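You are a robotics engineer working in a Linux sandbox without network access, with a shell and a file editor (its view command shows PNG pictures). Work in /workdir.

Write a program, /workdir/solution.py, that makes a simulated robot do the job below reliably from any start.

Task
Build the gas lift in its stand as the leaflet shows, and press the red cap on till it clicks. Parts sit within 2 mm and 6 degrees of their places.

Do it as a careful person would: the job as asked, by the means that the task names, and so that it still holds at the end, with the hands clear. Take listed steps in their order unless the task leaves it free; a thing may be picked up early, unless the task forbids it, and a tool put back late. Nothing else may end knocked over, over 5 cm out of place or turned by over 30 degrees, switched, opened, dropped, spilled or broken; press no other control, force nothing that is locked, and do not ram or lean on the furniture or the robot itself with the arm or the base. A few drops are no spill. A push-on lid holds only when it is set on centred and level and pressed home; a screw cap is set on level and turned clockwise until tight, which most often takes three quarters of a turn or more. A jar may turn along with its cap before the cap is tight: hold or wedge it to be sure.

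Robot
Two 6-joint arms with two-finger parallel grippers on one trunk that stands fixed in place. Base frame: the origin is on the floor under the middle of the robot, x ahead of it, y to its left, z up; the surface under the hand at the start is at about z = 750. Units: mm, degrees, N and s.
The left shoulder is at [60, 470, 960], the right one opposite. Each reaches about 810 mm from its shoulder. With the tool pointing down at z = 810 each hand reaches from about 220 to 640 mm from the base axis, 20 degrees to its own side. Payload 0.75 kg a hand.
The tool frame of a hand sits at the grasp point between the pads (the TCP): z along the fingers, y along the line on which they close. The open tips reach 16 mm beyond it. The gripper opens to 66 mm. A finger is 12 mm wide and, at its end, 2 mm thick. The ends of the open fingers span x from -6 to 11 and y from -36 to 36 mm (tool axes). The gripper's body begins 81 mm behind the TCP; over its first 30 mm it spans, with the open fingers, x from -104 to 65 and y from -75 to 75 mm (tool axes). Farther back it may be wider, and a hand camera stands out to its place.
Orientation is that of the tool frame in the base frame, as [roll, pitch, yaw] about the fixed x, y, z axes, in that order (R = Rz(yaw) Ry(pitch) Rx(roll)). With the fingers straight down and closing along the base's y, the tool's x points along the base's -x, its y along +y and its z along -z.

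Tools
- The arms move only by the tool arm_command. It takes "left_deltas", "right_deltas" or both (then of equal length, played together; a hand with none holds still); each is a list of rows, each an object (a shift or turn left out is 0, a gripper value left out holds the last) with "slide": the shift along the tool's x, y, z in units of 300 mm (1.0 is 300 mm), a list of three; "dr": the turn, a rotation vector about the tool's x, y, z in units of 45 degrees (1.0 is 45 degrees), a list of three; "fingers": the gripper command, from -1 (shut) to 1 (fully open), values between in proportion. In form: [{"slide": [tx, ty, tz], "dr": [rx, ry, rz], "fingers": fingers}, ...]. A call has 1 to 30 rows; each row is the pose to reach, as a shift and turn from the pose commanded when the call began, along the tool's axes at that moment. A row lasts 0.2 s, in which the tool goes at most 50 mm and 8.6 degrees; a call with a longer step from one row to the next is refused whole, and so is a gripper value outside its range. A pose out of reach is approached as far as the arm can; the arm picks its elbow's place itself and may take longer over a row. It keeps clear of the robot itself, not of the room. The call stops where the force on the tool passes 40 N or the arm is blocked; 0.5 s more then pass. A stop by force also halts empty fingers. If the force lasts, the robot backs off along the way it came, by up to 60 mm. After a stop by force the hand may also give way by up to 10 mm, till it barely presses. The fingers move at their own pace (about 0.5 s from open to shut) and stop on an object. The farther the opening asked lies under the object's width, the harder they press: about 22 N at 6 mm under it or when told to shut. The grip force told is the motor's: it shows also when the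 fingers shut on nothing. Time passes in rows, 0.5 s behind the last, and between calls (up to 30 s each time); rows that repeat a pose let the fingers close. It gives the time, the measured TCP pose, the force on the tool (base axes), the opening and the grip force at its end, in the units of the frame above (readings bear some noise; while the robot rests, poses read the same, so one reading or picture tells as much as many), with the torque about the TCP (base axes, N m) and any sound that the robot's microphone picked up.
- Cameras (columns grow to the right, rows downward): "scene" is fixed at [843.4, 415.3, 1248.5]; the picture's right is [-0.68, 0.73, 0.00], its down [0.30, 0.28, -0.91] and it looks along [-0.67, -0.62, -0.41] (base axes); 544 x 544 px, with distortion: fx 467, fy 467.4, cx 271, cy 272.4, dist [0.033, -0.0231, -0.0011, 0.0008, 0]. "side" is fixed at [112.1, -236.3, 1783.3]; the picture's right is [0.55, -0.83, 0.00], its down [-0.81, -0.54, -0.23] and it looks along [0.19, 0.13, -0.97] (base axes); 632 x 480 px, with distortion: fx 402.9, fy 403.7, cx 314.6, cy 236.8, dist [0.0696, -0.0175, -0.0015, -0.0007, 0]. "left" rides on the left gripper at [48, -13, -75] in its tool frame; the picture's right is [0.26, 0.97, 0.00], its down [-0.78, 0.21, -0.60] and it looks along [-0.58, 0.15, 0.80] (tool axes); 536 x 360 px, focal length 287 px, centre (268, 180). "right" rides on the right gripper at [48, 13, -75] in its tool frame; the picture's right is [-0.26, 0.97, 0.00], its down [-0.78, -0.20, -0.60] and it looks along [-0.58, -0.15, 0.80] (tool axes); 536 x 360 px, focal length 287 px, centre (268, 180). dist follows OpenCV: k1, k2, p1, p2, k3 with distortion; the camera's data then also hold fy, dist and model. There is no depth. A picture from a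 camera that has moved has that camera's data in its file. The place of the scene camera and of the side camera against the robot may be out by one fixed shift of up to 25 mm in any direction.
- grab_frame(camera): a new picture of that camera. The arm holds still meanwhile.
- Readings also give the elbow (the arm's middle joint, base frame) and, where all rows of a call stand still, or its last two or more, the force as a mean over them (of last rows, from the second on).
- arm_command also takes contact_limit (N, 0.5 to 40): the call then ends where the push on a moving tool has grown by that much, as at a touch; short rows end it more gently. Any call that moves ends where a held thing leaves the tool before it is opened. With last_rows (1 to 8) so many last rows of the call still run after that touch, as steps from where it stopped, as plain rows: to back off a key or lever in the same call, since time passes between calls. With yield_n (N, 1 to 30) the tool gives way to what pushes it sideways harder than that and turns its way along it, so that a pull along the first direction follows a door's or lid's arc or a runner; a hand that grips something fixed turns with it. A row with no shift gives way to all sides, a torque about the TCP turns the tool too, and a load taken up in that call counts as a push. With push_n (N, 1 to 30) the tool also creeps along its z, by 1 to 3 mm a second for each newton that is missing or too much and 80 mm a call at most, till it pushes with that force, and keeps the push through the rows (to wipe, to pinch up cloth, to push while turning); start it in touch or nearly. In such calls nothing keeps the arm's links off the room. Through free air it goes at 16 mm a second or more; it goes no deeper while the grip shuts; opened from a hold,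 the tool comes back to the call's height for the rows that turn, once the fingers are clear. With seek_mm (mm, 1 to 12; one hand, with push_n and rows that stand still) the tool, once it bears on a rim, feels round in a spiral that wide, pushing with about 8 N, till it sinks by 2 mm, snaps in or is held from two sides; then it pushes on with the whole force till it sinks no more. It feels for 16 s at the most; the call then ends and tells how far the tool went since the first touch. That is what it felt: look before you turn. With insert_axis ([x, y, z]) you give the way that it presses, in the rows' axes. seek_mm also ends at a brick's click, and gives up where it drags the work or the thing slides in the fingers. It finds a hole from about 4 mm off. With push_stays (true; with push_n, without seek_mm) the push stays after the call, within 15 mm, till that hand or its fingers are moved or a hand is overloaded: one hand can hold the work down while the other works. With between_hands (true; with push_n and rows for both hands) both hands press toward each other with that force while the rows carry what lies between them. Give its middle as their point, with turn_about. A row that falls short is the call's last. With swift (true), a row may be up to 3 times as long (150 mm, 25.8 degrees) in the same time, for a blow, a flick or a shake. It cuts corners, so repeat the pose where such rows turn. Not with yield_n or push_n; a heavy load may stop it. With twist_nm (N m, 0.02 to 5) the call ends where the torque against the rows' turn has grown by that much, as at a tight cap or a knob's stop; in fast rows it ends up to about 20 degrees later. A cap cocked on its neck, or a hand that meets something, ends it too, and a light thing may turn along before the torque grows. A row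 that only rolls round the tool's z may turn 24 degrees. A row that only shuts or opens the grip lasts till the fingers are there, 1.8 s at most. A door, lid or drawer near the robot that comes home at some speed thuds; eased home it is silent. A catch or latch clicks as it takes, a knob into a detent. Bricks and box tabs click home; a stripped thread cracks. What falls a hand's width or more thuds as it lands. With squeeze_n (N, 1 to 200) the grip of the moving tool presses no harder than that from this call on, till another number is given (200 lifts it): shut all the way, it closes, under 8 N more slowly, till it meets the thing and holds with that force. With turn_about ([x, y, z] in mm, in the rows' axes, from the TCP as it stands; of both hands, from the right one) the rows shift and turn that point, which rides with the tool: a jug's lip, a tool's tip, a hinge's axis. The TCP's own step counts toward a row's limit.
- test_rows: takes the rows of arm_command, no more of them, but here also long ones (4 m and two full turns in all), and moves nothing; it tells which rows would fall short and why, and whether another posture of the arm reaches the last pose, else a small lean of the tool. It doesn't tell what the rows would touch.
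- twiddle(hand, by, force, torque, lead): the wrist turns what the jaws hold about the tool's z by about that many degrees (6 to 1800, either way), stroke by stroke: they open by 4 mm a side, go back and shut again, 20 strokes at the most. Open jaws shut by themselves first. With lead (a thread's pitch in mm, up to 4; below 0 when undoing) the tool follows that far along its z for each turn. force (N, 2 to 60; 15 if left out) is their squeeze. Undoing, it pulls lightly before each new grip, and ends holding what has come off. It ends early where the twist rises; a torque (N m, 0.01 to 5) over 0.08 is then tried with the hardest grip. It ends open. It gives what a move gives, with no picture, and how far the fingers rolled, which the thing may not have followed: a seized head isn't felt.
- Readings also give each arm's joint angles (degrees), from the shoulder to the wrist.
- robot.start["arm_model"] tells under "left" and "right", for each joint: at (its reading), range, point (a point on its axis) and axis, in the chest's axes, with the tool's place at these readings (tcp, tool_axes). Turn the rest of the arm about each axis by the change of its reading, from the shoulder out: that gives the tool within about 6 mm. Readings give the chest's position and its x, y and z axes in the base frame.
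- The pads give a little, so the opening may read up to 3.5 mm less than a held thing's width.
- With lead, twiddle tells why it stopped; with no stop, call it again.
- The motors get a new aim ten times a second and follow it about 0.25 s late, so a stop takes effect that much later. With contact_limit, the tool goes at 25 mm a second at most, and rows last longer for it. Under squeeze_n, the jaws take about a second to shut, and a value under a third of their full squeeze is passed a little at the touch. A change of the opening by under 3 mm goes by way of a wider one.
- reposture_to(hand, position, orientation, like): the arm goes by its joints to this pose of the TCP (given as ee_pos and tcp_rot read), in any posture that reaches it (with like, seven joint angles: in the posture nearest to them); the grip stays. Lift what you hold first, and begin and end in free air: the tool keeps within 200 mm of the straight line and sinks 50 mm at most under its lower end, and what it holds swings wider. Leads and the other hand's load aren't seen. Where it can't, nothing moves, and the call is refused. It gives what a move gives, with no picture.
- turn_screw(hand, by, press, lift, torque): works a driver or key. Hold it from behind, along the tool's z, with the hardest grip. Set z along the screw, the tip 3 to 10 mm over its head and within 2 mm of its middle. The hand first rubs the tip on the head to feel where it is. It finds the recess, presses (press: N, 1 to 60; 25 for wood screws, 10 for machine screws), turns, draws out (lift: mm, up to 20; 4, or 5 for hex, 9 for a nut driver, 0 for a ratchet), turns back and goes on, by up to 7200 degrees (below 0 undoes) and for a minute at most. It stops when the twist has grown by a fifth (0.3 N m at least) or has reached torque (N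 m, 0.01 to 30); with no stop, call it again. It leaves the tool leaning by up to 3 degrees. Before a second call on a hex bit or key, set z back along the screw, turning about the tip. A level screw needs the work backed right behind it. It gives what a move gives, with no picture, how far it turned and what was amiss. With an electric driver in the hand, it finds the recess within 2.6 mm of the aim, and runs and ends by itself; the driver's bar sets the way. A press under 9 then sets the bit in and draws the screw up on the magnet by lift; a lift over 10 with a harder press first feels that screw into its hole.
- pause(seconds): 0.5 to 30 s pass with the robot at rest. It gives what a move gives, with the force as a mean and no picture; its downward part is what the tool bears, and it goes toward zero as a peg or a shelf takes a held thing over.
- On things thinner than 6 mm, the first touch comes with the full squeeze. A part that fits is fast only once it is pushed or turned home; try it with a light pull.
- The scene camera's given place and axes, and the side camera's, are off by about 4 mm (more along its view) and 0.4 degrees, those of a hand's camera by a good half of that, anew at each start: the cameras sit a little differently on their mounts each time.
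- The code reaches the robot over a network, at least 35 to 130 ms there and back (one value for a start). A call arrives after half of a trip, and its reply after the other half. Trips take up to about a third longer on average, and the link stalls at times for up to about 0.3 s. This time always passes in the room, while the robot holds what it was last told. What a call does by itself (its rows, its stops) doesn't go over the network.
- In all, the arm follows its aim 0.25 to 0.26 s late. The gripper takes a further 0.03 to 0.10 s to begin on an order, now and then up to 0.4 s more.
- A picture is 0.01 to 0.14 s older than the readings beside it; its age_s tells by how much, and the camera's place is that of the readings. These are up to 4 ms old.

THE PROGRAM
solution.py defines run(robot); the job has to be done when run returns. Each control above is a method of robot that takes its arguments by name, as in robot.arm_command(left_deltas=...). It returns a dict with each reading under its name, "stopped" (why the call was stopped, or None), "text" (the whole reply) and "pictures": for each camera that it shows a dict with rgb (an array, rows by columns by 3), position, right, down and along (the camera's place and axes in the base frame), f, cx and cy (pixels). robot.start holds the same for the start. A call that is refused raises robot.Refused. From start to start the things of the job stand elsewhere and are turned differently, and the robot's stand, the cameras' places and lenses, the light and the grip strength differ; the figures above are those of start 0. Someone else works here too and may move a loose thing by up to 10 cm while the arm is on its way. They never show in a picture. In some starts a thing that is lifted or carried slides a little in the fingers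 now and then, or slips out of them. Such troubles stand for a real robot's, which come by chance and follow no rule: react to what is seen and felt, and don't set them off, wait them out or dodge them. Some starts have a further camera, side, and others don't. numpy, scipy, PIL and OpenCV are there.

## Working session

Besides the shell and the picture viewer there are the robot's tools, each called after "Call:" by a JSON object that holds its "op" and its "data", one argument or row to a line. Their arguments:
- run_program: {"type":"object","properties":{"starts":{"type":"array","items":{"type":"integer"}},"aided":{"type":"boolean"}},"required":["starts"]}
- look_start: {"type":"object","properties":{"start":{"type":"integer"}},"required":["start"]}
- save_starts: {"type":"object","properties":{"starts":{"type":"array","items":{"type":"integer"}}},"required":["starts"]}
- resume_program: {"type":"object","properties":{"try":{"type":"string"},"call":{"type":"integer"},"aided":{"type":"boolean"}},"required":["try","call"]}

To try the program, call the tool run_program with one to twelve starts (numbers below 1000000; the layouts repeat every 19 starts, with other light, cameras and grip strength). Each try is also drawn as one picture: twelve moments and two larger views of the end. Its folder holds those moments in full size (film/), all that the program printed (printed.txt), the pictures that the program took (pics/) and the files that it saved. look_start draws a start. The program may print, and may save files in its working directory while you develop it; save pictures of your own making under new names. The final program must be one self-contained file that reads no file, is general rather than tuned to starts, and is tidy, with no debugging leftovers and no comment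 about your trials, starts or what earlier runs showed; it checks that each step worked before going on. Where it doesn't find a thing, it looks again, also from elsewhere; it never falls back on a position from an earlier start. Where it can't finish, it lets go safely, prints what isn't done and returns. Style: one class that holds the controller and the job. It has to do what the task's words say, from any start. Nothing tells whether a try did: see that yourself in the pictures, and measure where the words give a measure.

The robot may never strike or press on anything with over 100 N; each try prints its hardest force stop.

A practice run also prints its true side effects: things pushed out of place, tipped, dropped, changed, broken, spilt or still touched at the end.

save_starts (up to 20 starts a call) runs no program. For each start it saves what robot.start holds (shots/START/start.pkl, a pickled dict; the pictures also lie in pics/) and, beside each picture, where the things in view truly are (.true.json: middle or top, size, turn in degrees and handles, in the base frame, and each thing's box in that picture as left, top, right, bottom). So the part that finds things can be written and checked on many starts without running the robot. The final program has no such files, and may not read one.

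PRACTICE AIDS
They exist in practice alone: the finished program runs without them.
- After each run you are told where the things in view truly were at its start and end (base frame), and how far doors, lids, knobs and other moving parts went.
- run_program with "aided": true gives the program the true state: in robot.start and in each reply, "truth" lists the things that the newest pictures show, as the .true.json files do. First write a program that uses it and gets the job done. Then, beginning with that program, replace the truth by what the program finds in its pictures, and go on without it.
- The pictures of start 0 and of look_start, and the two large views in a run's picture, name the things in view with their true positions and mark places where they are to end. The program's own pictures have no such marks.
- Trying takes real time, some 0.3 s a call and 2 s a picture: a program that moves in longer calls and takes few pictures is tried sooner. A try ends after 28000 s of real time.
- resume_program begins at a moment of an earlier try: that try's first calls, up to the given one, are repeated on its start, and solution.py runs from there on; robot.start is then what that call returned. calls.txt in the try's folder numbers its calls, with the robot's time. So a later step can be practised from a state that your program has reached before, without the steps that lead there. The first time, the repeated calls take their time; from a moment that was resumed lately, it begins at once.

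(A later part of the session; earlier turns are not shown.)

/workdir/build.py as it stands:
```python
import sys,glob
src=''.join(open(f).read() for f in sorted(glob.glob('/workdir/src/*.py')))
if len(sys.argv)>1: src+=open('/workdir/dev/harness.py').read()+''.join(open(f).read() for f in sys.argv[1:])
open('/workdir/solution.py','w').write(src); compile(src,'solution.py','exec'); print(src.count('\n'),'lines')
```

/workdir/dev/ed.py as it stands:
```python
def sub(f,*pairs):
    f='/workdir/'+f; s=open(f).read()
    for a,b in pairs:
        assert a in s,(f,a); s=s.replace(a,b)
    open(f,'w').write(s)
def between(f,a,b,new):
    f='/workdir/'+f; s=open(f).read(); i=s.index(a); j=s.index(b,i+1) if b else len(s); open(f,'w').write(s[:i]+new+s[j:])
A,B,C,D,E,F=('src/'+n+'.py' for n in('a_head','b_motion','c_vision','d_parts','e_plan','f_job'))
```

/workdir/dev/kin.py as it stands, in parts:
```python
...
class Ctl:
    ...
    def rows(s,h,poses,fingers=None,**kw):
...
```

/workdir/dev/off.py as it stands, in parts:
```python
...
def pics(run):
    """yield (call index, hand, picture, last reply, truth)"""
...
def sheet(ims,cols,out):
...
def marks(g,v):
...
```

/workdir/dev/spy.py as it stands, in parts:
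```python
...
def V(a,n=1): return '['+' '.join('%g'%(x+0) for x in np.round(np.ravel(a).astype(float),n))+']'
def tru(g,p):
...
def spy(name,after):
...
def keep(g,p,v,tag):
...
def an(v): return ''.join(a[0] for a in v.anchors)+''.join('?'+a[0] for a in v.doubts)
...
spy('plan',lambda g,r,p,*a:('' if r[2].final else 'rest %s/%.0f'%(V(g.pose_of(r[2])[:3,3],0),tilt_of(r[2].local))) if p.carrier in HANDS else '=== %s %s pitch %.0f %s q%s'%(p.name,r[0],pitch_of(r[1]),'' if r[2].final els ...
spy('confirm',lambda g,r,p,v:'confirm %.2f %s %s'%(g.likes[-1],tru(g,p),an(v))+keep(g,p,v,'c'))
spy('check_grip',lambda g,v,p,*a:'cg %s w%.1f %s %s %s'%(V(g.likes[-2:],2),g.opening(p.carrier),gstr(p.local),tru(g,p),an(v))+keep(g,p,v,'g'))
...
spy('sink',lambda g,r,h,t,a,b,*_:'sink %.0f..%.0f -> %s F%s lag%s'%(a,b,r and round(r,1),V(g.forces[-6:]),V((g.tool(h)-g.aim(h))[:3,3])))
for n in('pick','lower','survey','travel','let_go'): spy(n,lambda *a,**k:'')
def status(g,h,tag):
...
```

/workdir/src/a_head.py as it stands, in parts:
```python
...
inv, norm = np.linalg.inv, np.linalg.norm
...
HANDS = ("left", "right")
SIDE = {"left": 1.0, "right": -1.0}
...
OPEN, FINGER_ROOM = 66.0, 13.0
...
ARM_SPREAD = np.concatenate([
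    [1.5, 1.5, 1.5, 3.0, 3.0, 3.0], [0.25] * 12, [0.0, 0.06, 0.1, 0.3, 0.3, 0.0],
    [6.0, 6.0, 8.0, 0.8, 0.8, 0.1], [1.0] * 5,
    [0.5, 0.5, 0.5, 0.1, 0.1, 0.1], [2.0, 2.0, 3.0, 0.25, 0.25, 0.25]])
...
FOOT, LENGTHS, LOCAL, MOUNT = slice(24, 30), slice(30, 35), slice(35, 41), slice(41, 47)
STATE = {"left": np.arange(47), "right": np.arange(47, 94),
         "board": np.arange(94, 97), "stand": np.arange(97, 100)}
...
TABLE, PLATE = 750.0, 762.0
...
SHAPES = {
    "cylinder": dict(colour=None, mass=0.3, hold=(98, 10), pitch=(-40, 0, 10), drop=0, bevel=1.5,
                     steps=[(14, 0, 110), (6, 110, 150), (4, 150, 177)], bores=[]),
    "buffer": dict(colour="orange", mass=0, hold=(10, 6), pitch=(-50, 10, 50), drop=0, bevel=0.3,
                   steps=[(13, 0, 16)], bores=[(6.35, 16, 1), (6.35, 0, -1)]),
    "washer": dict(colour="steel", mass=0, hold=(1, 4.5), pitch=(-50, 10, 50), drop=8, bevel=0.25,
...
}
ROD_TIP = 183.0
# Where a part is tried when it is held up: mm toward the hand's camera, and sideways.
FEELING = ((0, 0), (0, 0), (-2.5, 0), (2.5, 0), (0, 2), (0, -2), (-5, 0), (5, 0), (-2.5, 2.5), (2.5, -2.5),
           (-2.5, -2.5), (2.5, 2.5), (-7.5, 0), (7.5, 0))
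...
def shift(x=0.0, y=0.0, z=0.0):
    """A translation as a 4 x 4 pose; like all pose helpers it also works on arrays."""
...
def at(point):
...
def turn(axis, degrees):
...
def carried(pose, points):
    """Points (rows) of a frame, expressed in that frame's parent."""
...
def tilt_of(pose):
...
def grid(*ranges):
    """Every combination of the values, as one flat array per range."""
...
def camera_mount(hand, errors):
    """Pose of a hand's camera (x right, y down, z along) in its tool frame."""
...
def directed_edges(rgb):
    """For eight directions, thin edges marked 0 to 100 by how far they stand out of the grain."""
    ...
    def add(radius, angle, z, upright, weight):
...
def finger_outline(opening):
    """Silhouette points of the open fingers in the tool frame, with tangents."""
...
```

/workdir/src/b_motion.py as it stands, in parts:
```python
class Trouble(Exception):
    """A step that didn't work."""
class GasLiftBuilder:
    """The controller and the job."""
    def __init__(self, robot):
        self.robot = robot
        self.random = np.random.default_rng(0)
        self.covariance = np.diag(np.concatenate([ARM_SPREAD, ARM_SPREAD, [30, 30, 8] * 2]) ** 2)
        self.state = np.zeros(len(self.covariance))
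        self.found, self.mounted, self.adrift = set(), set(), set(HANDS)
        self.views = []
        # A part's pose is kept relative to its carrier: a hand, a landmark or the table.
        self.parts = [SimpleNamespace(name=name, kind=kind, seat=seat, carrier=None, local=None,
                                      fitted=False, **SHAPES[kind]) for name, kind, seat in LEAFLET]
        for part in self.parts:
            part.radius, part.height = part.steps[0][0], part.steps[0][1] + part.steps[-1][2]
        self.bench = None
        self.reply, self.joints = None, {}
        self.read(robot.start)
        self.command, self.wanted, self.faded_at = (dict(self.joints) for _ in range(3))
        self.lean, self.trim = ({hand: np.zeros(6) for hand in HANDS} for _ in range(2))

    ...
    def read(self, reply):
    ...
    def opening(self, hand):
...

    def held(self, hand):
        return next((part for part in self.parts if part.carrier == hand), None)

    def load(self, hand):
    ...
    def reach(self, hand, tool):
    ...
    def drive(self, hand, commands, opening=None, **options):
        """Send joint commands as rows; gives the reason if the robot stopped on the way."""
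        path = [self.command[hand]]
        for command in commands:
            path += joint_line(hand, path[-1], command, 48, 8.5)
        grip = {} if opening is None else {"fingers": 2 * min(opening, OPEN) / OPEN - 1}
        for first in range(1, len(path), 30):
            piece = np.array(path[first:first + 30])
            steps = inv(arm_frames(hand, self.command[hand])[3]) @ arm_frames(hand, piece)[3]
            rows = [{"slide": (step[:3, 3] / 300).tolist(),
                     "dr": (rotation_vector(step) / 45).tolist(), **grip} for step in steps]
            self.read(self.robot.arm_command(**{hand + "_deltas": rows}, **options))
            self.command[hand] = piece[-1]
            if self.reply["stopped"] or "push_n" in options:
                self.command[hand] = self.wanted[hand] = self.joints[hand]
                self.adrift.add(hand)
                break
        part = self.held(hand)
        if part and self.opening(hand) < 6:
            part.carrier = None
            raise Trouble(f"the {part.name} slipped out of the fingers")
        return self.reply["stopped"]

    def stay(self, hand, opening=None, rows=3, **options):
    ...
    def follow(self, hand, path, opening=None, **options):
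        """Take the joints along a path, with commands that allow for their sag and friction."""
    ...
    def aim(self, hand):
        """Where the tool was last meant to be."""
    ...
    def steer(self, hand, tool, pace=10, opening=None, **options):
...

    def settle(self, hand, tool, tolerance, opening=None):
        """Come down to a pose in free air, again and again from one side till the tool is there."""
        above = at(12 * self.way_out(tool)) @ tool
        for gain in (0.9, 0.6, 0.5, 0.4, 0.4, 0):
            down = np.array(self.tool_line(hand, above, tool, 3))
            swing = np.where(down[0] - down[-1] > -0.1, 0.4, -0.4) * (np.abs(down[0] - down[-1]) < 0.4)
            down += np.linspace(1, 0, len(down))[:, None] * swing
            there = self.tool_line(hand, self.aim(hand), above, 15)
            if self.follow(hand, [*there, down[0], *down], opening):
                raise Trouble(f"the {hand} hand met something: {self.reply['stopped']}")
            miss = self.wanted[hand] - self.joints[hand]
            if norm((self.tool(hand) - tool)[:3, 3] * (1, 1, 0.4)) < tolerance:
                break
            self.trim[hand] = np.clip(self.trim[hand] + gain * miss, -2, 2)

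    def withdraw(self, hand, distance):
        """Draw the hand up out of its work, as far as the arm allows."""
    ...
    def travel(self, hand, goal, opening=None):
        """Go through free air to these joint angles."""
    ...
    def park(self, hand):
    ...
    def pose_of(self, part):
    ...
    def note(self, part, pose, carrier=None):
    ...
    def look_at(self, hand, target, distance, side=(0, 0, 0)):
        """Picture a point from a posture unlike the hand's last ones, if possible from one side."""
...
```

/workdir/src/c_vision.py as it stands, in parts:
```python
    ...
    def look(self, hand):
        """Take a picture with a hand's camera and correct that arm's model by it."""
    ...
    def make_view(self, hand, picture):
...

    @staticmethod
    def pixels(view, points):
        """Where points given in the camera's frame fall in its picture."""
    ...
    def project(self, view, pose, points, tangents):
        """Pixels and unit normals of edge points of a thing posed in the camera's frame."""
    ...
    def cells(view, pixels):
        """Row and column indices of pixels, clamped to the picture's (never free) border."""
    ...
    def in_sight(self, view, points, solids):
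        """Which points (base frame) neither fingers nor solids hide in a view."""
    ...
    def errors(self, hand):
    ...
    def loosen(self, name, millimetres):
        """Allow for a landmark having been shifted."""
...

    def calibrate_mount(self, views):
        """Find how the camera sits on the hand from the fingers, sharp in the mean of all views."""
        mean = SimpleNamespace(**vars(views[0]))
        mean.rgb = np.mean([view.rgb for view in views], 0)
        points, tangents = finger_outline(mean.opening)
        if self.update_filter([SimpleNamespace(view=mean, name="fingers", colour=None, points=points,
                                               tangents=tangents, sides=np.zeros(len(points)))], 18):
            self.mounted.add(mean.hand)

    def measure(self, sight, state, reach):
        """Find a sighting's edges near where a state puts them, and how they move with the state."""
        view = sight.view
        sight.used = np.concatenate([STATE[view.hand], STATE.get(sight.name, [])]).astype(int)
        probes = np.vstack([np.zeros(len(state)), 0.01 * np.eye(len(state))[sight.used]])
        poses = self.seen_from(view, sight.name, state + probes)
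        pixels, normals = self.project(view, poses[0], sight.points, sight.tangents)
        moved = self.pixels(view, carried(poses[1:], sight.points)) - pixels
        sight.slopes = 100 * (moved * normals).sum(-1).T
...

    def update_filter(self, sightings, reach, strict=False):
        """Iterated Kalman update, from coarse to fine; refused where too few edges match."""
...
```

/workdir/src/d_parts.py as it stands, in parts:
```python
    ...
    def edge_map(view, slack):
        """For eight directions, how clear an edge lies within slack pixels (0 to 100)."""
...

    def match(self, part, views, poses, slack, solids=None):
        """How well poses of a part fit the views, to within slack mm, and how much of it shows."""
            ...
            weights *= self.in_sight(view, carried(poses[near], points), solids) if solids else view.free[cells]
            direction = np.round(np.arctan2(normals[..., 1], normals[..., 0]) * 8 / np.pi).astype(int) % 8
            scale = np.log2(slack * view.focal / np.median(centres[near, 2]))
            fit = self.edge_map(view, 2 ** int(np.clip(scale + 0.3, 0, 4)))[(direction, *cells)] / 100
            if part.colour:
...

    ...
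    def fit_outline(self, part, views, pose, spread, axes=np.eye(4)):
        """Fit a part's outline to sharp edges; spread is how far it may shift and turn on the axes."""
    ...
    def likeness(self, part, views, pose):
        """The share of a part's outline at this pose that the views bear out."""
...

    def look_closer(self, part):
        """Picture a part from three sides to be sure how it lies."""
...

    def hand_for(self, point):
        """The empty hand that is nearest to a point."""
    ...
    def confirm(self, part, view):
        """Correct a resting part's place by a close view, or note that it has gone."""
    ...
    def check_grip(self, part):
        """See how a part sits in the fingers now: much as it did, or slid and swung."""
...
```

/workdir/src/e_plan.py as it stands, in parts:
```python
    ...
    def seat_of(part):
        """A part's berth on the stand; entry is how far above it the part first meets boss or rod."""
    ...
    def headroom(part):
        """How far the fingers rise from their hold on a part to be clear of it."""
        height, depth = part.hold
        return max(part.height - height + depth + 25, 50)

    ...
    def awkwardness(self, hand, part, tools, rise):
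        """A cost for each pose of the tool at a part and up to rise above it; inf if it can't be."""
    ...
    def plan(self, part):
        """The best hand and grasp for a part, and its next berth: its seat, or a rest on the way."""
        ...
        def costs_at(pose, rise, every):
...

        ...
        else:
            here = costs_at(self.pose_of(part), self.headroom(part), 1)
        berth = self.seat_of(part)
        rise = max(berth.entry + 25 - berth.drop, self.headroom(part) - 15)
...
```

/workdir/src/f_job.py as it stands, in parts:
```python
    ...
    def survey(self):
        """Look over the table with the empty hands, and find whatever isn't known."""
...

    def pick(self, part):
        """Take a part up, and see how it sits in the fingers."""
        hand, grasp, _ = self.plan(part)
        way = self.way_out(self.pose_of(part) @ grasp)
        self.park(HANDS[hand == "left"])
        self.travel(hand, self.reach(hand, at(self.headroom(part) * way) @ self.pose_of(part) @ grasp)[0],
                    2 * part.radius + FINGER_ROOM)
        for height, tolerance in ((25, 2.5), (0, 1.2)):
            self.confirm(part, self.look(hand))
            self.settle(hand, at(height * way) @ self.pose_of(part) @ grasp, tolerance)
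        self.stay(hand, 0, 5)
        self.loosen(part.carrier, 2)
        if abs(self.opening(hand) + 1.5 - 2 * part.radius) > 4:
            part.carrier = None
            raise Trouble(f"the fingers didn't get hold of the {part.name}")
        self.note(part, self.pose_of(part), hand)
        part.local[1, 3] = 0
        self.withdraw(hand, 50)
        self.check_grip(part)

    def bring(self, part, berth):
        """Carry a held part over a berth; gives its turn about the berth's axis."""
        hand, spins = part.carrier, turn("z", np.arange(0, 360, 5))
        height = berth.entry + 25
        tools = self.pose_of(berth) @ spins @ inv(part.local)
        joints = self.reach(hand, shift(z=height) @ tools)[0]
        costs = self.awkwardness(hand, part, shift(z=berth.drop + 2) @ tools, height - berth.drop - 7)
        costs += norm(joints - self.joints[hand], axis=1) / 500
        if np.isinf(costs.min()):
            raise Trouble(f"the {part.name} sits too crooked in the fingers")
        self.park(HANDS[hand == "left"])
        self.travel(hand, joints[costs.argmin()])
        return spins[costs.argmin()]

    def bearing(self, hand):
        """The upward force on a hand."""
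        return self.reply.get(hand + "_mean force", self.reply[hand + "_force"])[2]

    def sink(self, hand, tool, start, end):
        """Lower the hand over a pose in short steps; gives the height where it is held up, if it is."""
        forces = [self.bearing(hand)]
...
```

```bash
cd /workdir && for s in 13 2; do echo "--- $s"; grep -v -e search -e confirm runs/014_start$s/out.txt | cut -c1-170 | head -90; done
```

```text
--- 13
[0.37 0.61 0.17 0.42 0.16 0.42 0.57 0.23 0.57 0.57 0.6 0.58 0.52 0.31 0.52]
#54 p22 === gas cylinder right pitch -10  q[44 25 95 10 53 -67]
#63 p25 cg [0.21 0.18] w26.3 [23.6 -2.4 104.7][-11.4 0.7] m[10.2 -134.8 131.3]/2 t[16 -138 133]/1 sb
#65 p26 cg [0.3 0.63] w26.3 [23.2 -1.9 103.1][-8.7 -0.5] m[0.9 -3.4 144.8]/3 t[1 -5 146]/3 s
#67 p27 cg [0.61 0.61] w26.3 [23.5 -2 103.3][-8.9 -0.5] m[0.8 0.2 125.8]/0 t[0 -1 127]/1 s
#80 p27 sink 33..-10 -> -1.4 F[-0.8 0.2 0.4 0.9 1.3 5.8] lag[0.5 0.5 4.7]
released m[0 0 93.5]/0 t[0 0 93]/0 0.58 s
#84 p28 === rubber buffer right pitch 10  q[66 50 70 3 67 21]
#96 p31 cg [0.72 0.45] w25.0 [1.5 -2.5 20.1][11.3 -0.6] m[-111.1 -13.6 39.2]/1 t[-109 -16 40]/1 sb
#99 p32 cg [0.71 0.71] w24.8 [1.3 -2.5 20][11.6 -0.5] m[0.2 0.1 215.2]/0 t[1 -1 215]/2 sb
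#101 p33 cg [0.71 0.71] w24.8 [1.2 -2.6 20.4][11.6 -0.6] m[-0.4 0.5 197.1]/0 t[0 0 197]/2 sb
#124 p33 sink 76..-10 -> 1.8 F[4.5 4.5 3 2.7 4.6 8.1] lag[1.7 2.3 7.8]
released m[0 0 122]/0 t[1 0 122]/0 0.43 sb
#128 p34 === lower washer right pitch 10  q[57 25 116 -15 41 -59]
#142 p37 cg [0.7 0.54] w23.7 [4 -2.9 14.4][11 -0.2] m[-73.7 -186.8 46.7]/1 t[-68 -189 46]/12 b
#144 p38 cg [0.69 0.69] w23.7 [3.7 -3.1 15.6][12.1 0] m[0.7 -0.1 206.1]/1 t[2 -2 209]/13 sb
#146 p39 cg [0.71 0.69] w23.7 [3.8 -3.1 15.3][13.6 0.1] m[-0.5 1.9 190]/1 t[0 0 192]/13 sb
#157 p39 sink 36..8 -> None F[1.8 3.6 3.3 3.2 3.5 3.6] lag[0.6 0 1.7]
released m[0 0 155]/0 t[1 -1 155]/0 0.67 sb
#161 p40 === ball cage right pitch 10  q[51 19 128 -18 33 -68]
  #171 STOPPED stopped in row 7 (right hand): the force on the tool passed its limit at 40 N (the readings are from after the stop); the commanded pose is now the measure
#171 p42 pick TROUBLE the right hand met something: stopped in row 7 (right hand): the force on the tool passed its limit at 40 N (the readings are from after the stop); 
Traceback (most recent call last):
  File "solution.py", line 1303, in run
    try: main(rec)
         ~~~~^^^^^
  File "solution.py", line 1348, in main
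    g.pick(p); h,_,b=g.plan(p); g.lower(p,b)
    ~~~~~~^^^
  File "solution.py", line 1321, in new
    try: r=old(g,*a,**k)
           ~~~^^^^^^^^^^
  File "solution.py", line 1199, in pick
    self.settle(hand, at(height * way) @ self.pose_of(part) @ grasp, tolerance)
    ~~~~~~~~~~~^^^^^^^^^^^^^^^^^^^^^^^^^^^^^^^^^^^^^^^^^^^^^^^^^^^^^^^^^^^^^^^^
  File "solution.py", line 478, in settle
    raise Trouble(f"the {hand} hand met something: {self.reply['stopped']}")
<run_path>.Trouble: the right hand met something: stopped in row 7 (right hand): the force on the tool passed its limit at 40 N (the readings are from after the stop); th

--- 2
[0.45 0.49 0.23 0.67 0.21 0.67 0.64 0.35 0.65 0.65 0.63 0.63 0.69 0.39 0.67]
#54 p22 === gas cylinder left pitch -0  q[-52 40 67 6 75 -31]
#63 p25 cg [0.42 0.57] w11.2 [0.6 0.1 131.7][1.5 -0.1] m[80.7 -174 106.5]/1 t[85 -172 107]/0 b
#65 p26 cg [0.67 0.5] w11.2 [1 0.1 136.2][1.1 0] m[-0.7 -0.6 138.1]/1 t[1 -1 139]/1 bs
#67 p27 cg [0.67 0.66] w11.2 [2.8 -0.8 138.3][-0.1 0.5] m[1.2 0.2 123]/1 t[2 0 126]/0 bs
#79 p27 sink 33..-10 -> -3.8 F[0.8 0.3 0.3 1.3 0.9 9] lag[-0.4 -1.3 2.3]
released m[0 0 93.5]/0 t[0 -1 93]/0 0.58 bs
#83 p28 === rubber buffer left pitch 20  q[-57 52 65 -9 50 -138]
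#92 p31 cg [0.73 0.73] w24.4 [0.2 -0.1 17.5][20.9 -0.2] m[61.1 -287.7 56.2]/2 t[68 -287 54]/1 b
#94 p32 cg [0.71 0.72] w24.1 [-0.7 -0.2 20.3][20.6 -0.3] m[0.2 -0.9 211.4]/0 t[2 -1 209]/1 bs
#96 p33 cg [0.56 0.71] w24.1 [-1 -0.1 20.7][21.1 -0.8] m[0.9 1.5 196.4]/1 t[2 1 195]/1 bs
#118 p33 sink 76..-10 -> 1.6 F[3.4 2.9 2 3.8 3 11] lag[0.3 -0.8 3.8]
released m[0 0 122]/0 t[0 -1 122]/0 0.12 bs
#122 p34 === lower washer left pitch 10  q[-65 53 61 9 78 15]
#132 p37 cg [0.7 0.7] w24.1 [3.6 0.1 13.8][9.9 0.4] m[-9.2 -219.6 55.7]/1 t[-4 -220 57]/2 b
  #133 STOPPED stopped in row 16 (left hand): the held thing left the tool; the commanded pose is now the measured one
#133 p37 travel TROUBLE the lower washer slipped out of the fingers [0.7 0.7]
Traceback (most recent call last):
  File "solution.py", line 1303, in run
    try: main(rec)
         ~~~~^^^^^
  File "solution.py", line 1348, in main
    g.pick(p); h,_,b=g.plan(p); g.lower(p,b)
                                ~~~~~~~^^^^^
  File "solution.py", line 1321, in new
    try: r=old(g,*a,**k)
           ~~~^^^^^^^^^^
  File "solution.py", line 1242, in lower
    hand, spin = part.carrier, self.bring(part, berth)
                               ~~~~~~~~~~^^^^^^^^^^^^^
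  File "solution.py", line 1221, in bring
    self.travel(hand, joints[costs.argmin()])
    ~~~~~~~~~~~^^^^^^^^^^^^^^^^^^^^^^^^^^^^^^
  File "solution.py", line 1321, in new
    try: r=old(g,*a,**k)
           ~~~^^^^^^^^^^
  File "solution.py", line 498, in travel
    if self.follow(hand, path, opening):
       ~~~~~~~~~~~^^^^^^^^^^^^^^^^^^^^^
  File "solution.py", line 450, in follow
    return self.drive(hand, commands, opening, **options)
           ~~~~~~~~~~^^^^^^^^^^^^^^^^^^^^^^^^^^^^^^^^^^^^
  File "solution.py", line 424, in drive
    raise Trouble(f"the {part.name} slipped out of the fingers")
<run_path>.Trouble: the lower washer slipped out of the fingers
```

```bash
cd /workdir && grep confirm runs/014_start13/out.txt | head -3; cat > dev/calls.py <<'E'
import pickle,sys,numpy as np
L=pickle.load(open(sys.argv[1]+'/log.pkl','rb'))
for i in range(int(sys.argv[2]),min(int(sys.argv[3])+1,len(L))):
    n,kw,r=L[i]
    if n=='arm_command' and not isinstance(r,str):
        h='left' if 'left_deltas' in kw else 'right'; rows=kw[h+'_deltas']
        print(i,h[0],len(rows),round(rows[0].get('fingers',9),2),r['time_s'],r[h+'_ee_pos'],r[h+'_force'],'w',r[h+'_gripper_width'],r[h+'_grasp_force'],[l[:90] for l in r['text'].split('\n') if not l.startswith(('left_','right_','chest','time_s')) and 'joints allow' not in l] or '')
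    else: print(i,n)
E
python dev/calls.py runs/014_start2 58 66; python dev/calls.py runs/014_start2 129 134; python dev/calls.py runs/014_start13 134 142;  python dev/calls.py runs/014_start13 165 171
cat > dev/t_mount.py <<'E'
exec(open('/workdir/dev/off.py').read())
ims=[]
for run in sys.argv[1:]:
    log=pickle.load(open(run+'/log.pkl','rb')); g=GasLiftBuilder(SimpleNamespace(start=log[0][2]))
    for k,(i,h,p,r,t) in zip(range(12),pics(run)):
        g.read(r); g.views.append(g.make_view(h,p))
    for h in HANDS:
        vs=[v for v in g.views if v.hand==h]; g.calibrate_mount(vs); e=g.errors(h)
        c=(inv(camera_mount(h,e))@[3,0,12,1])[:3]
        print(run[5:],h[0],h in g.mounted,e[MOUNT],'tip in cam',c,[v.opening for v in vs][:2])
        im=np.mean([v.rgb for v in vs],0); im=(255*(np.clip(im,0,255)/255)**0.6).astype('u1')[...,::-1].copy()
        for p in g.pixels(vs[0],carried(inv(camera_mount(h,e)),finger_outline(vs[0].opening)[0])): cv2.circle(im,tuple(p.round().astype(int).tolist()),0,(0,255,0),-1)
        ims.append(im[60:])
sheet(ims[:6],2,'my/a.png')
E
python dev/t_mount.py runs/014_start13 runs/013_start13 runs/012_start13 runs/011_start13 runs/014_start2 runs/013_start2 runs/010_start2
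```

```text
#56 p23 confirm 0.64 m[9.7 -132.5 89.5]/0 t[13 -133 89]/0 b?s
#58 p24 confirm 0.65 m[9.7 -132.3 89.6]/0 t[13 -133 89]/0 b?s
#86 p29 confirm 0.73 m[-113.8 -10.9 -4.3]/0 t[-112 -13 -4]/0 s?b
58 l 13 9 155.3 [394.0, 73.7, 888.0] [2.2, -1.8, 3.9] w 40.9 0.0 
59 grab_frame
60 l 7 9 157.7 [392.5, 72.7, 864.2] [1.2, 0.3, 3.1] w 40.9 0.0 
61 l 5 -1.0 159.4 [392.2, 72.4, 864.0] [-0.8, 2.2, 4.5] w 27.1 33.2 
62 l 8 9 161.6 [391.4, 73.5, 907.5] [0.2, -0.1, -7.3] w 11.2 33.4 
63 grab_frame
64 l 12 9 165.7 [310.6, 247.7, 945.2] [6.3, -6.6, -3.2] w 11.2 33.4 
65 grab_frame
66 l 7 9 168.7 [311.3, 248.6, 932.8] [1.0, 0.0, 0.2] w 11.2 33.0 
129 l 8 9 258.9 [301.7, 20.3, 780.3] [-0.7, 2.8, 2.2] w 39.3 0.1 
130 l 5 -1.0 260.6 [301.3, 19.8, 780.0] [1.6, -0.6, 4.5] w 24.1 32.9 
131 l 8 9 262.8 [301.0, 20.7, 827.7] [-0.5, -0.2, -5.0] w 24.1 33.6 
132 grab_frame
133 l 24 9 267.5 [325.9, 175.0, 982.7] [-5.2, 6.5, -1.6] w 0.0 24.2 ['heard: thud', 'stopped in row 16 (left hand): the held thing left the tool; the commanded pose is now the']
134 r 8 9 273.2 [285.4, -177.3, 777.0] [-4.9, -8.1, 13.5] w 39.3 1.4 
135 r 8 9 275.4 [285.7, -177.7, 776.9] [-7.6, -7.1, 21.2] w 40.0 4.0 
136 r 8 9 277.6 [286.2, -177.6, 776.9] [-8.7, -7.8, 25.5] w 40.0 3.6 
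137 r 8 9 279.9 [286.8, -176.5, 776.8] [-10.4, -13.2, 27.4] w 40.2 4.6 
138 r 8 9 282.1 [287.4, -176.0, 777.1] [-7.2, -6.9, 29.0] w 40.2 5.1 
139 r 8 9 284.3 [287.8, -175.5, 777.2] [-7.3, -7.1, 31.6] w 40.2 4.6 
140 r 5 -1.0 286.1 [287.6, -175.5, 777.0] [-8.7, -8.5, 32.0] w 23.7 33.2 
141 r 8 9 288.3 [285.6, -179.0, 813.0] [-0.3, -0.1, -5.4] w 23.7 32.7 
142 grab_frame
165 grab_frame
166 r 7 9 328.4 [290.7, -240.1, 777.3] [-9.5, -8.0, 16.0] w 39.9 1.4 
167 r 7 9 330.4 [290.8, -239.9, 777.2] [-9.8, -6.4, 22.8] w 40.2 2.6 
168 r 7 9 332.4 [290.9, -240.4, 777.1] [-11.1, -10.7, 28.4] w 40.4 3.5 
169 r 7 9 334.4 [291.6, -240.0, 777.2] [-13.1, -11.6, 32.9] w 39.9 1.4 
170 r 7 9 336.4 [292.1, -239.4, 776.9] [-13.1, -11.1, 36.0] w 41.0 5.1 
171 r 7 9 338.6 [292.3, -239.1, 777.8] [0.5, 1.0, 3.0] w 39.6 0.9 ['stops so far: 1, the hardest at 40 N', 'stopped in row 7 (right hand): the force on the tool passed its limit at 40 N (the reading']
014_start13 l True [-0.3   0.8  -3.09 -0.2  -0.01  0.  ] tip in cam [  1.06 -15.54 100.74] [66.0, 66.0]
014_start13 r True [-0.17 -1.18  2.41 -0.05  0.05 -0.01] tip in cam [ -0.66 -13.28  95.29] [66.0, 66.0]
013_start13 l True [-0.3   0.79 -3.08 -0.21 -0.01 -0.  ] tip in cam [  1.07 -15.54 100.74] [66.0, 66.0]
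013_start13 r True [ 1.78  0.01 -4.48 -0.08  0.04  0.08] tip in cam [ -2.62 -14.53 102.17] [66.0, 66.0]
012_start13 l True [-0.31  0.79 -3.08 -0.21 -0.   -0.  ] tip in cam [  1.07 -15.54 100.74] [66.0, 66.0]
012_start13 r True [ 1.78  0.05 -4.53 -0.05  0.05  0.09] tip in cam [ -2.64 -14.52 102.23] [66.0, 66.0]
011_start13 l True [-0.31  0.79 -3.09 -0.21 -0.   -0.  ] tip in cam [  1.07 -15.55 100.75] [66.0, 66.0]
011_start13 r True [-0.13 -1.19  2.4  -0.07  0.03 -0.01] tip in cam [ -0.66 -13.31  95.3 ] [66.0, 66.0]
014_start2 l True [0.38 0.37 4.07 0.1  0.09 0.2 ] tip in cam [  0.17 -14.59  93.67] [66.0, 66.0]
014_start2 r True [ 1.6   0.44  1.34 -0.01 -0.06  0.13] tip in cam [ -2.28 -14.83  96.37] [66.0, 66.0]
013_start2 l True [0.36 0.36 4.07 0.1  0.1  0.19] tip in cam [  0.17 -14.59  93.67] [66.0, 66.0]
013_start2 r True [ 1.64  0.48  1.2  -0.01 -0.08  0.13] tip in cam [ -2.28 -14.88  96.51] [66.0, 66.0]
010_start2 l True [0.43 0.47 4.   0.14 0.06 0.22] tip in cam [  0.16 -14.63  93.75] [66.0, 66.0]
010_start2 r True [ 1.69  0.47  1.23 -0.01 -0.11  0.13] tip in cam [ -2.29 -14.87  96.49] [66.0, 66.0]
```

View /workdir/my/a.png

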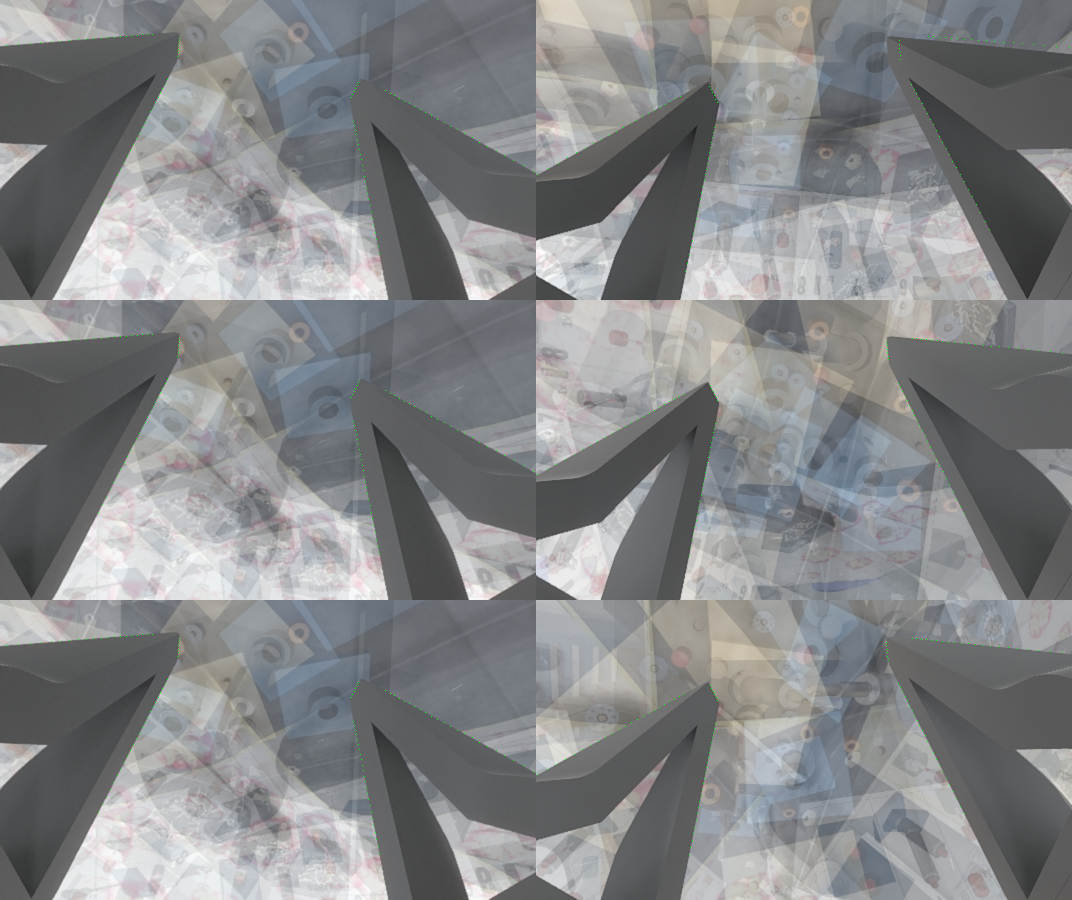

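```bash
cd /workdir && python - <<'E'
exec(open('dev/ed.py').read())
between(C,'    def calibrate_mount','    def measure','''    def calibrate_mount(self, views):
        """Find how the camera sits on the hand from the fingers, sharp in the mean of all views."""
        mean = SimpleNamespace(**vars(views[0]))
        mean.rgb, mean.edge_maps = np.mean([view.rgb for view in views], 0), {}
        points, tangents = finger_outline(mean.opening)
        guesses = np.zeros((21 ** 3, len(ARM_SPREAD)))
        guesses[:, MOUNT] = np.column_stack(grid(*[np.linspace(-3.3, 3.3, 21)] * 3, 0, 0, 0)) * ARM_SPREAD[MOUNT]
        pixels, normals = self.project(mean, inv(camera_mount(mean.hand, guesses)), points, tangents)
        best = guesses[self.edge_scores(mean, pixels, normals, 2).mean(1).argmax()]
        self.state[STATE[mean.hand][MOUNT]] = best[MOUNT]
        if self.update_filter([SimpleNamespace(view=mean, name="fingers", colour=None, points=points,
                                               tangents=tangents, sides=np.zeros(len(points)))], 5):
            self.mounted.add(mean.hand)

''')
between(D,'    @staticmethod\n    def edge_map','    def match','''    def edge_scores(self, view, pixels, normals, slack):
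        """How clear an edge with that normal lies within slack pixels of each pixel (up to 1)."""
        if slack not in view.edge_maps:
            if not view.edge_maps:
                view.edge_maps[0] = directed_edges(view.rgb)
            disc = cv2.getStructuringElement(cv2.MORPH_ELLIPSE, (2 * slack + 1,) * 2)
            layers = [cv2.GaussianBlur(cv2.dilate(layer, disc), (0, 0), 0.5 * slack)
                      for layer in view.edge_maps[0]]
            layers = [layer - 0.6 * cv2.blur(layer, (10 * slack + 11,) * 2) for layer in layers]
            view.edge_maps[slack] = np.array(layers).astype(np.int8)
        direction = np.round(np.arctan2(normals[..., 1], normals[..., 0]) * 8 / np.pi).astype(int) % 8
        return view.edge_maps[slack][(direction, *self.cells(view, pixels))] / 100

''')
sub(D,('''            direction = np.round(np.arctan2(normals[..., 1], normals[..., 0]) * 8 / np.pi).astype(int) % 8
            scale''','            scale'),('self.edge_map(view, 2 ** int(np.clip(scale + 0.3, 0, 4)))[(direction, *cells)] / 100','self.edge_scores(view, pixels, normals, 2 ** int(np.clip(scale + 0.3, 0, 4)))'))
E
python dev/t_mount.py runs/014_start13 runs/011_start13 runs/013_start{1,2,12} runs/010_start* | cut -c1-75 | paste - -
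```

```text
014_start13 l True [-0.28  0.83 -3.12 -0.19 -0.02  0.  ] tip in cam [  1.05	014_start13 r True [ 1.86  0.03 -4.54 -0.07  0.01  0.09] tip in cam [ -2.64
011_start13 l True [-0.31  0.82 -3.12 -0.2  -0.01 -0.  ] tip in cam [  1.06	011_start13 r True [ 1.86  0.05 -4.55 -0.06  0.01  0.1 ] tip in cam [ -2.64
013_start1 l True [ 0.38 -0.39 -0.19  0.05  0.15 -0.07] tip in cam [  0.13 	013_start1 r True [-2.05  1.73 -0.89  0.1  -0.14 -0.09] tip in cam [  1.57 
013_start2 l True [0.38 0.37 4.08 0.1  0.09 0.19] tip in cam [  0.17 -14.58	013_start2 r True [ 1.67  0.48  1.21 -0.   -0.1   0.13] tip in cam [ -2.28 
013_start12 l True [-0.19 -0.08 -1.02 -0.13  0.18  0.09] tip in cam [  0.61	013_start12 r True [ 1.42 -0.84  1.98 -0.02 -0.12  0.11] tip in cam [ -2.  
010_start0 l True [ 1.93 -1.33  0.94  0.12  0.01  0.16] tip in cam [ -1.23 	010_start0 r True [ 1.03  0.17  0.38  0.   -0.1  -0.24] tip in cam [ -1.55 
010_start1 l True [ 0.33 -0.39 -0.19  0.03  0.18 -0.07] tip in cam [  0.12 	010_start1 r True [-2.04  1.73 -0.93  0.08 -0.14 -0.08] tip in cam [  1.55 
010_start11 l True [-0.03  0.81  1.03 -0.02  0.06  0.09] tip in cam [  0.64	010_start11 r True [ 3.44  0.18 -0.68  0.   -0.21  0.05] tip in cam [ -3.83
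010_start17 l True [-1.51  2.17 -1.46  0.05  0.03  0.06] tip in cam [  2.18	010_start17 r True [-0.37 -1.89 -0.39  0.03 -0.02  0.18] tip in cam [ -0.37
010_start2 l True [0.45 0.47 4.01 0.15 0.05 0.22] tip in cam [  0.16 -14.62	010_start2 r True [ 1.72  0.47  1.23 -0.01 -0.13  0.13] tip in cam [ -2.29 
010_start3 l True [-2.19 -0.47  1.76 -0.11 -0.01 -0.03] tip in cam [  2.96 	010_start3 r True [-1.45  0.27  2.09  0.16 -0.08  0.12] tip in cam [  0.8  
010_start4 l True [ 0.57  0.58  1.19 -0.01 -0.05  0.03] tip in cam [  0.25 	010_start4 r True [ 1.85  0.84 -1.43  0.18 -0.07 -0.13] tip in cam [ -2.45 
010_start9 l True [-1.18 -0.62 -1.78  0.01  0.01  0.02] tip in cam [  1.91 	010_start9 r True [ 1.87  0.45 -4.09  0.09 -0.12  0.02] tip in cam [ -2.4  
```

```bash
cd /workdir && python - <<'E'
exec(open('dev/ed.py').read())
sub(D,('    def look_closer','''    def shows_balls(self, part, views, pose):
        """Whether the top face of a flat part shows the ring of balls that tells the cage from a washer."""
        angles = np.arange(96) * np.pi / 48
        ring = carried(pose, np.column_stack([BALL_CIRCLE * np.cos(angles), BALL_CIRCLE * np.sin(angles),
                                              np.full(96, part.steps[0][2])]))
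        solids, ripples = self.solids(held=True, without=[part.name]), [0.0]
        for view in views:
            seen = self.in_sight(view, ring, solids)
            if seen.mean() > 0.6 and norm((view.camera - pose)[:3, 3]) < 230:
                shade = view.rgb[self.cells(view, self.pixels(view, carried(inv(view.camera), ring[seen])))].sum(1)
                ripples.append(abs(np.mean((shade / shade.mean() - 1) * np.exp(1j * BALLS * angles[seen]))))
        return max(ripples)

    def look_closer'''))
sub(A,('ROD_TIP = 183.0\n','ROD_TIP, BALLS, BALL_CIRCLE = 183.0, 8, 9.3\n'))
E
cat > dev/t_ball.py <<'E'
exec(open('/workdir/dev/off.py').read())
for run in sys.argv[1:]:
    M=pickle.load(open(run+'/marks.pkl','rb')); files=[f for f in sorted(glob.glob(run+'/pics/*.png'),key=lambda f:int(os.path.basename(f).split('_')[0])) if '/000_' not in f]
    R={'washer':[],'cage':[]}
    for k,tag,kind,local in M:
        if kind not in R: continue
        im=cv2.GaussianBlur(cv2.imread(files[k]).astype('f4'),(0,0),0.6).sum(2); a=np.arange(96)*np.pi/48; amp=[]
        for r in (8.1,9.3,10.5):
            P=carried(local,np.column_stack([r*np.cos(a),r*np.sin(a),0*a+SHAPES[kind]['steps'][0][2]])); p=(287.2*P[:,:2]/P[:,2:]+(268,180)).astype(int).clip(0,(535,359)); s=im[p[:,1],p[:,0]]
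            amp+=[abs(np.mean((s/s.mean()-1)*np.exp(1j*h*a))) for h in (8,16)]
        R[kind].append(int(1000*norm(amp)))
    print(run,R)
E
python dev/t_ball.py runs/012_start13 runs/013_start{2,12} runs/014_start13
```

```text
runs/012_start13 {'washer': [1, 1, 3, 10, 7, 71, 26], 'cage': [150, 141, 162, 110, 110, 111, 116, 49, 51, 64]}
runs/013_start2 {'washer': [2, 7, 8, 3, 4, 68, 31, 2, 2, 2, 3, 4, 3], 'cage': [81, 71, 37, 36, 33, 52, 40]}
runs/013_start12 {'washer': [2, 2, 2, 2, 1, 80, 30, 2, 3, 5, 11, 3, 2, 4, 4, 4, 64, 31], 'cage': [97, 52, 67, 46, 57, 62, 49]}
runs/014_start13 {'washer': [18, 27, 20, 15, 9, 20], 'cage': [145, 144]}
```

```bash
cd /workdir && python - <<'E'
exec(open('dev/ed.py').read())
between(D,'    def shows_balls','    def look_closer','''    def ripple(self, part, view, pose):
        """How clearly a flat part's top face shows the ring of balls that marks the cage."""
        angle, radius = grid(np.arange(96) * np.pi / 48, BALL_CIRCLE + np.array([-1.2, 0, 1.2]))
        ring = carried(pose, np.column_stack(
            [radius * np.cos(angle), radius * np.sin(angle), 0 * angle + part.steps[0][2]]))
        seen = self.in_sight(view, ring, self.solids(held=True, without=[part.name]))
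        shade = np.log(view.rgb[self.cells(view, self.pixels(view, carried(inv(view.camera), ring)))].sum(1) + 9)
        sectors = shade.reshape(BALLS, -1, 3)[seen.reshape(BALLS, -1).all(1)]
        if len(sectors) < 4:
            return np.nan
        return np.median(sectors - sectors.mean(1, keepdims=True), 0).std()

''')
sub(B,('''        if part and self.opening(hand) < 6:
''','''        if part and self.opening(hand) < 2 * part.steps[-1][0] - 5:
'''),
('''            if self.follow(hand, [*there, down[0], *down], opening):
                raise Trouble(f"the {hand} hand met something: {self.reply['stopped']}")
            miss = self.wanted[hand] - self.joints[hand]
            if norm((self.tool(hand) - tool)[:3, 3] * (1, 1, 0.4)) < tolerance:
                break
            self.trim[hand] = np.clip(self.trim[hand] + gain * miss, -2, 2)
''','''            stopped = self.follow(hand, [*there, down[0], *down])
            off = (self.tool(hand) - tool)[:3, 3]
            if stopped or self.bearing(hand) > 9 and off[2] > 1.5:
                return False
            if norm(off * (1, 1, 0.4)) < tolerance:
                break
            self.trim[hand] = np.clip(self.trim[hand] + gain * (self.wanted[hand] - self.joints[hand]), -2, 2)
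        return True

    def sink(self, hand, tool, start, end):
        """Lower the hand over a pose in short steps; gives the height where it is held up, if it is."""
        forces = [self.bearing(hand)]
        for height in np.linspace(start, end, int((start - end) / 4) + 2)[1:]:
            stopped = self.steer(hand, at(height * self.way_out(tool)) @ tool, 4)
            forces.append(self.bearing(hand))
            reached = (self.tool(hand) - tool)[:3, 3] @ self.way_out(tool)
            if stopped or forces[-1] - np.median(forces[-7:-1]) > 3 or reached - height > 7:
                return reached
        return None

    def ease(self, hand):
        """Take the push off a hand that bears on something."""
        lag = (self.tool(hand) - self.aim(hand))[2, 3]
        self.steer(hand, shift(z=np.clip(lag, 0, self.bearing(hand))) @ self.aim(hand))
'''),('def settle(self, hand, tool, tolerance, opening=None):','def settle(self, hand, tool, tolerance):'),
('"""Come down to a pose in free air, again and again from one side till the tool is there."""','"""Come down to a pose again and again till the tool is there; False if something is in the way."""'),
('''    def held(self''','''    def bearing(self, hand):
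        """The upward force on a hand."""
        return self.reply.get(hand + "_mean force", self.reply[hand + "_force"])[2]

    def held(self'''))
between(F,'    def pick(','','''    def pick(self, part):
        """Take a part up, and see how it sits in the fingers."""
        hand, grasp, _ = self.plan(part)
        way = self.way_out(self.pose_of(part) @ grasp)
        self.park(HANDS[hand == "left"])
        self.travel(hand, self.reach(hand, at(self.headroom(part) * way) @ self.pose_of(part) @ grasp)[0],
                    2 * part.radius + FINGER_ROOM)
        for height, tolerance in ((30, 2.5), (6, 1.3)):
            self.confirm(part, self.look(hand))
            if not self.settle(hand, at(height * way) @ self.pose_of(part) @ grasp, tolerance):
                part.carrier = None
                raise Trouble(f"something is in the way at the {part.name}")
        if self.sink(hand, self.pose_of(part) @ grasp, 6, -8 if self.lies_flat(part) else 0) is not None:
            self.ease(hand)
        self.stay(hand, 0, 5)
        self.loosen(part.carrier, 2)
        if abs(self.opening(hand) + 1.5 - 2 * part.radius) > 3.5:
            self.stay(hand, 2 * part.radius + FINGER_ROOM)
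            part.carrier = None
            raise Trouble(f"the fingers didn't get hold of the {part.name}")
        lift = 50 + part.height * (tilt_of(part.local) > 45)
        self.note(part, self.pose_of(part), hand)
        part.local[1, 3] = 0
        self.withdraw(hand, lift)

    def bring(self, part, berth):
        """Carry a held part over a berth; gives its turn about the berth's axis."""
        hand, spins = part.carrier, turn("z", np.arange(0, 360, 5))
        height = berth.entry + 25
        tools = self.pose_of(berth) @ spins @ inv(part.local)
        joints = self.reach(hand, shift(z=height) @ tools)[0]
        costs = self.awkwardness(hand, part, shift(z=berth.drop + 3) @ tools, height - berth.drop - 12)
        costs += norm(joints - self.joints[hand], axis=1) / 500
        if np.isinf(costs.min()):
            raise Trouble(f"the {part.name} sits too crooked in the fingers")
        self.park(HANDS[hand == "left"])
        self.travel(hand, joints[costs.argmin()])
        return spins[costs.argmin()]

    def lower(self, part, berth):
        """Lower a held part into a berth, feeling for the way in wherever it is held up."""
        hand, spin = part.carrier, self.bring(part, berth)
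        height = berth.entry + 8
        home = 4.5 if berth.entry and part.kind != "cap" else 10
        for attempt, offset in enumerate(((0, 0), *FEELING)):
            if berth.carrier in self.check_grip(part).doubts and attempt < 2 and part.doubts < 2:
                part.doubts += 1
                self.found.discard(berth.carrier)
                raise Trouble(f"the {berth.carrier} isn't where it was")
            tool = self.pose_of(berth) @ spin @ inv(part.local)
            tool = at(turn("z", np.degrees(np.arctan2(tool[1, 0], tool[0, 0])))[:3, :2] @ offset) @ tool
            if not self.settle(hand, shift(z=height) @ tool, 1.1 if attempt and berth.entry else 3):
                height += 8
            elif attempt:
                held_up = self.sink(hand, tool, height, berth.drop or -12)
                self.loosen(berth.carrier, 1)
                if held_up is None and not berth.drop:
                    raise Trouble(f"there is nothing under the {part.name}")
                if held_up is None or held_up < berth.drop + home:
                    return
                height = held_up + 8
            else:
                continue
            self.steer(hand, shift(z=height + 3) @ tool)
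        raise Trouble(f"the {part.name} won't go on")

    def let_go(self, part, berth):
        hand = part.carrier
        self.ease(hand)
        self.note(part, self.pose_of(berth))
        self.stay(hand, 2 * part.radius + FINGER_ROOM)
        self.withdraw(hand, max(berth.entry + 25, self.headroom(part)))

    def is_seated(self, part):
        """See from two sides whether a part sits on the stand where it belongs."""
        seat = self.pose_of(self.seat_of(part))
        point = seat[:3, 3] + (0, 0, 0.7 * part.height)
        hand = self.hand_for(point)
        views = [self.look_at(hand, point, 150 + 0.6 * part.height, (x, SIDE[hand], 0.5)) for x in (-1.5, 0.5)]
        views = [view for view in views if view]
        seat = self.pose_of(self.seat_of(part))
        pose = self.fit_outline(part, views, seat, (1, 1, 2, 1, 1, 1))
        self.trace = (self.likeness(part, views, pose), *(pose - seat)[:3, 3], tilt_of(pose),
                      *[self.ripple(part, view, pose) * 100 for view in views])
        return self.trace[0] > 0.25 and norm((pose - seat)[:3, 3]) < 5

    def press_cap(self, cap):
        """Press the held cap down till it clicks."""
        hand = cap.carrier
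        tool = self.aim(hand)
        for depth in range(4, 44, 4):
            stopped = self.steer(hand, shift(z=-depth) @ tool, 4)
            status(self, hand, depth)
            if "click" in self.reply["text"] or stopped:
                break
        self.check_grip(cap)

    def advance(self, part):
        """Take a part one stage on: to its seat, or to a rest on the way there."""
        if len(self.found) < 2 or not all(other.carrier for other in self.parts if other is part or other.height > 100):
            self.survey()
            return
        if part.carrier not in HANDS:
            self.pick(part)
        self.check_grip(part)
        berth = self.plan(part)[2]
        self.lower(part, berth)
        if berth.final and part.kind == "cap":
            self.press_cap(part)
        self.let_go(part, berth)
        part.fitted = berth.final and self.is_seated(part)
        if berth.final and not part.fitted:
            part.carrier = None
            raise Trouble(f"the {part.name} isn't on its seat")

    def stand_back(self):
        for hand in HANDS:
            self.withdraw(hand, max(TABLE + 240 - self.tool(hand)[2, 3], 0))
            self.park(hand)

    def build(self):
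        for _ in range(40):
            try:
                part = next((part for part in self.parts if not part.fitted), None)
                if self.troubled or not part:
                    self.stand_back()
                    self.troubled = False
                if not part:
                    print("The gas lift is built and its cap is on.")
                    return
                self.advance(part)
            except Trouble as trouble:
                print(f"Trouble: {trouble}.")
                self.troubled = True


def run(robot):
    GasLiftBuilder(robot).build()
''')
sub(B,('fitted=False, **SHAPES','fitted=False, doubts=0, **SHAPES'),('        self.bench = None\n','        self.bench, self.troubled = None, True\n'))
sub(E,('''        height, depth = part.hold
        height = np.interp''','''        height, depth = (part.height / 2,) * 2 if self.lies_flat(part) else part.hold
        height = np.interp'''),
('''            here = costs_at(self.pose_of(part), self.headroom(part), 1)
''','''            here = costs_at(shift(z=2.3 * self.lies_flat(part)) @ self.pose_of(part), self.headroom(part), 1)
'''),
('''    @staticmethod
    def way_out''','''    @staticmethod
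    def lies_flat(part):
        """Whether a thin part lies right on the table or a plate, with no room for the tips below it."""
        return (part.height < 10 and part.carrier not in HANDS
                and part.local[2, 3] < (TABLE if part.carrier == "table" else 0) + 3)

    @staticmethod
    def way_out'''))
sub('dev/spy.py',("for n in('pick'","spy('is_seated',lambda g,r,p:'seated %s %s %s'%(r,V(g.trace,2),tru(g,p))+keep(g,p,g.views[-1],'s'))\nfor n in('advance','stand_back','pick'"),
("'confirm %.2f %s %s'%(g.likes[-1],tru(g,p),an(v))","'confirm %.2f %s %s %s'%(g.likes[-1],tru(g,p),an(v),'rip %.1f'%(100*g.ripple(p,v,g.pose_of(p))) if p.height<10 else '')"))
E
cat > dev/e14.py <<'E'
def main(rec):
    g=GasLiftBuilder(rec); old=g.stand_back; n=[0]
    def sb():
        n[0]+=1
        if n[0]>9: raise SystemError('too many troubles')
        old()
    g.stand_back=sb; g.build(); P('cpu',time.process_time())
E
python build.py dev/spy.py dev/e14.py
```

```text
1452 lines
```

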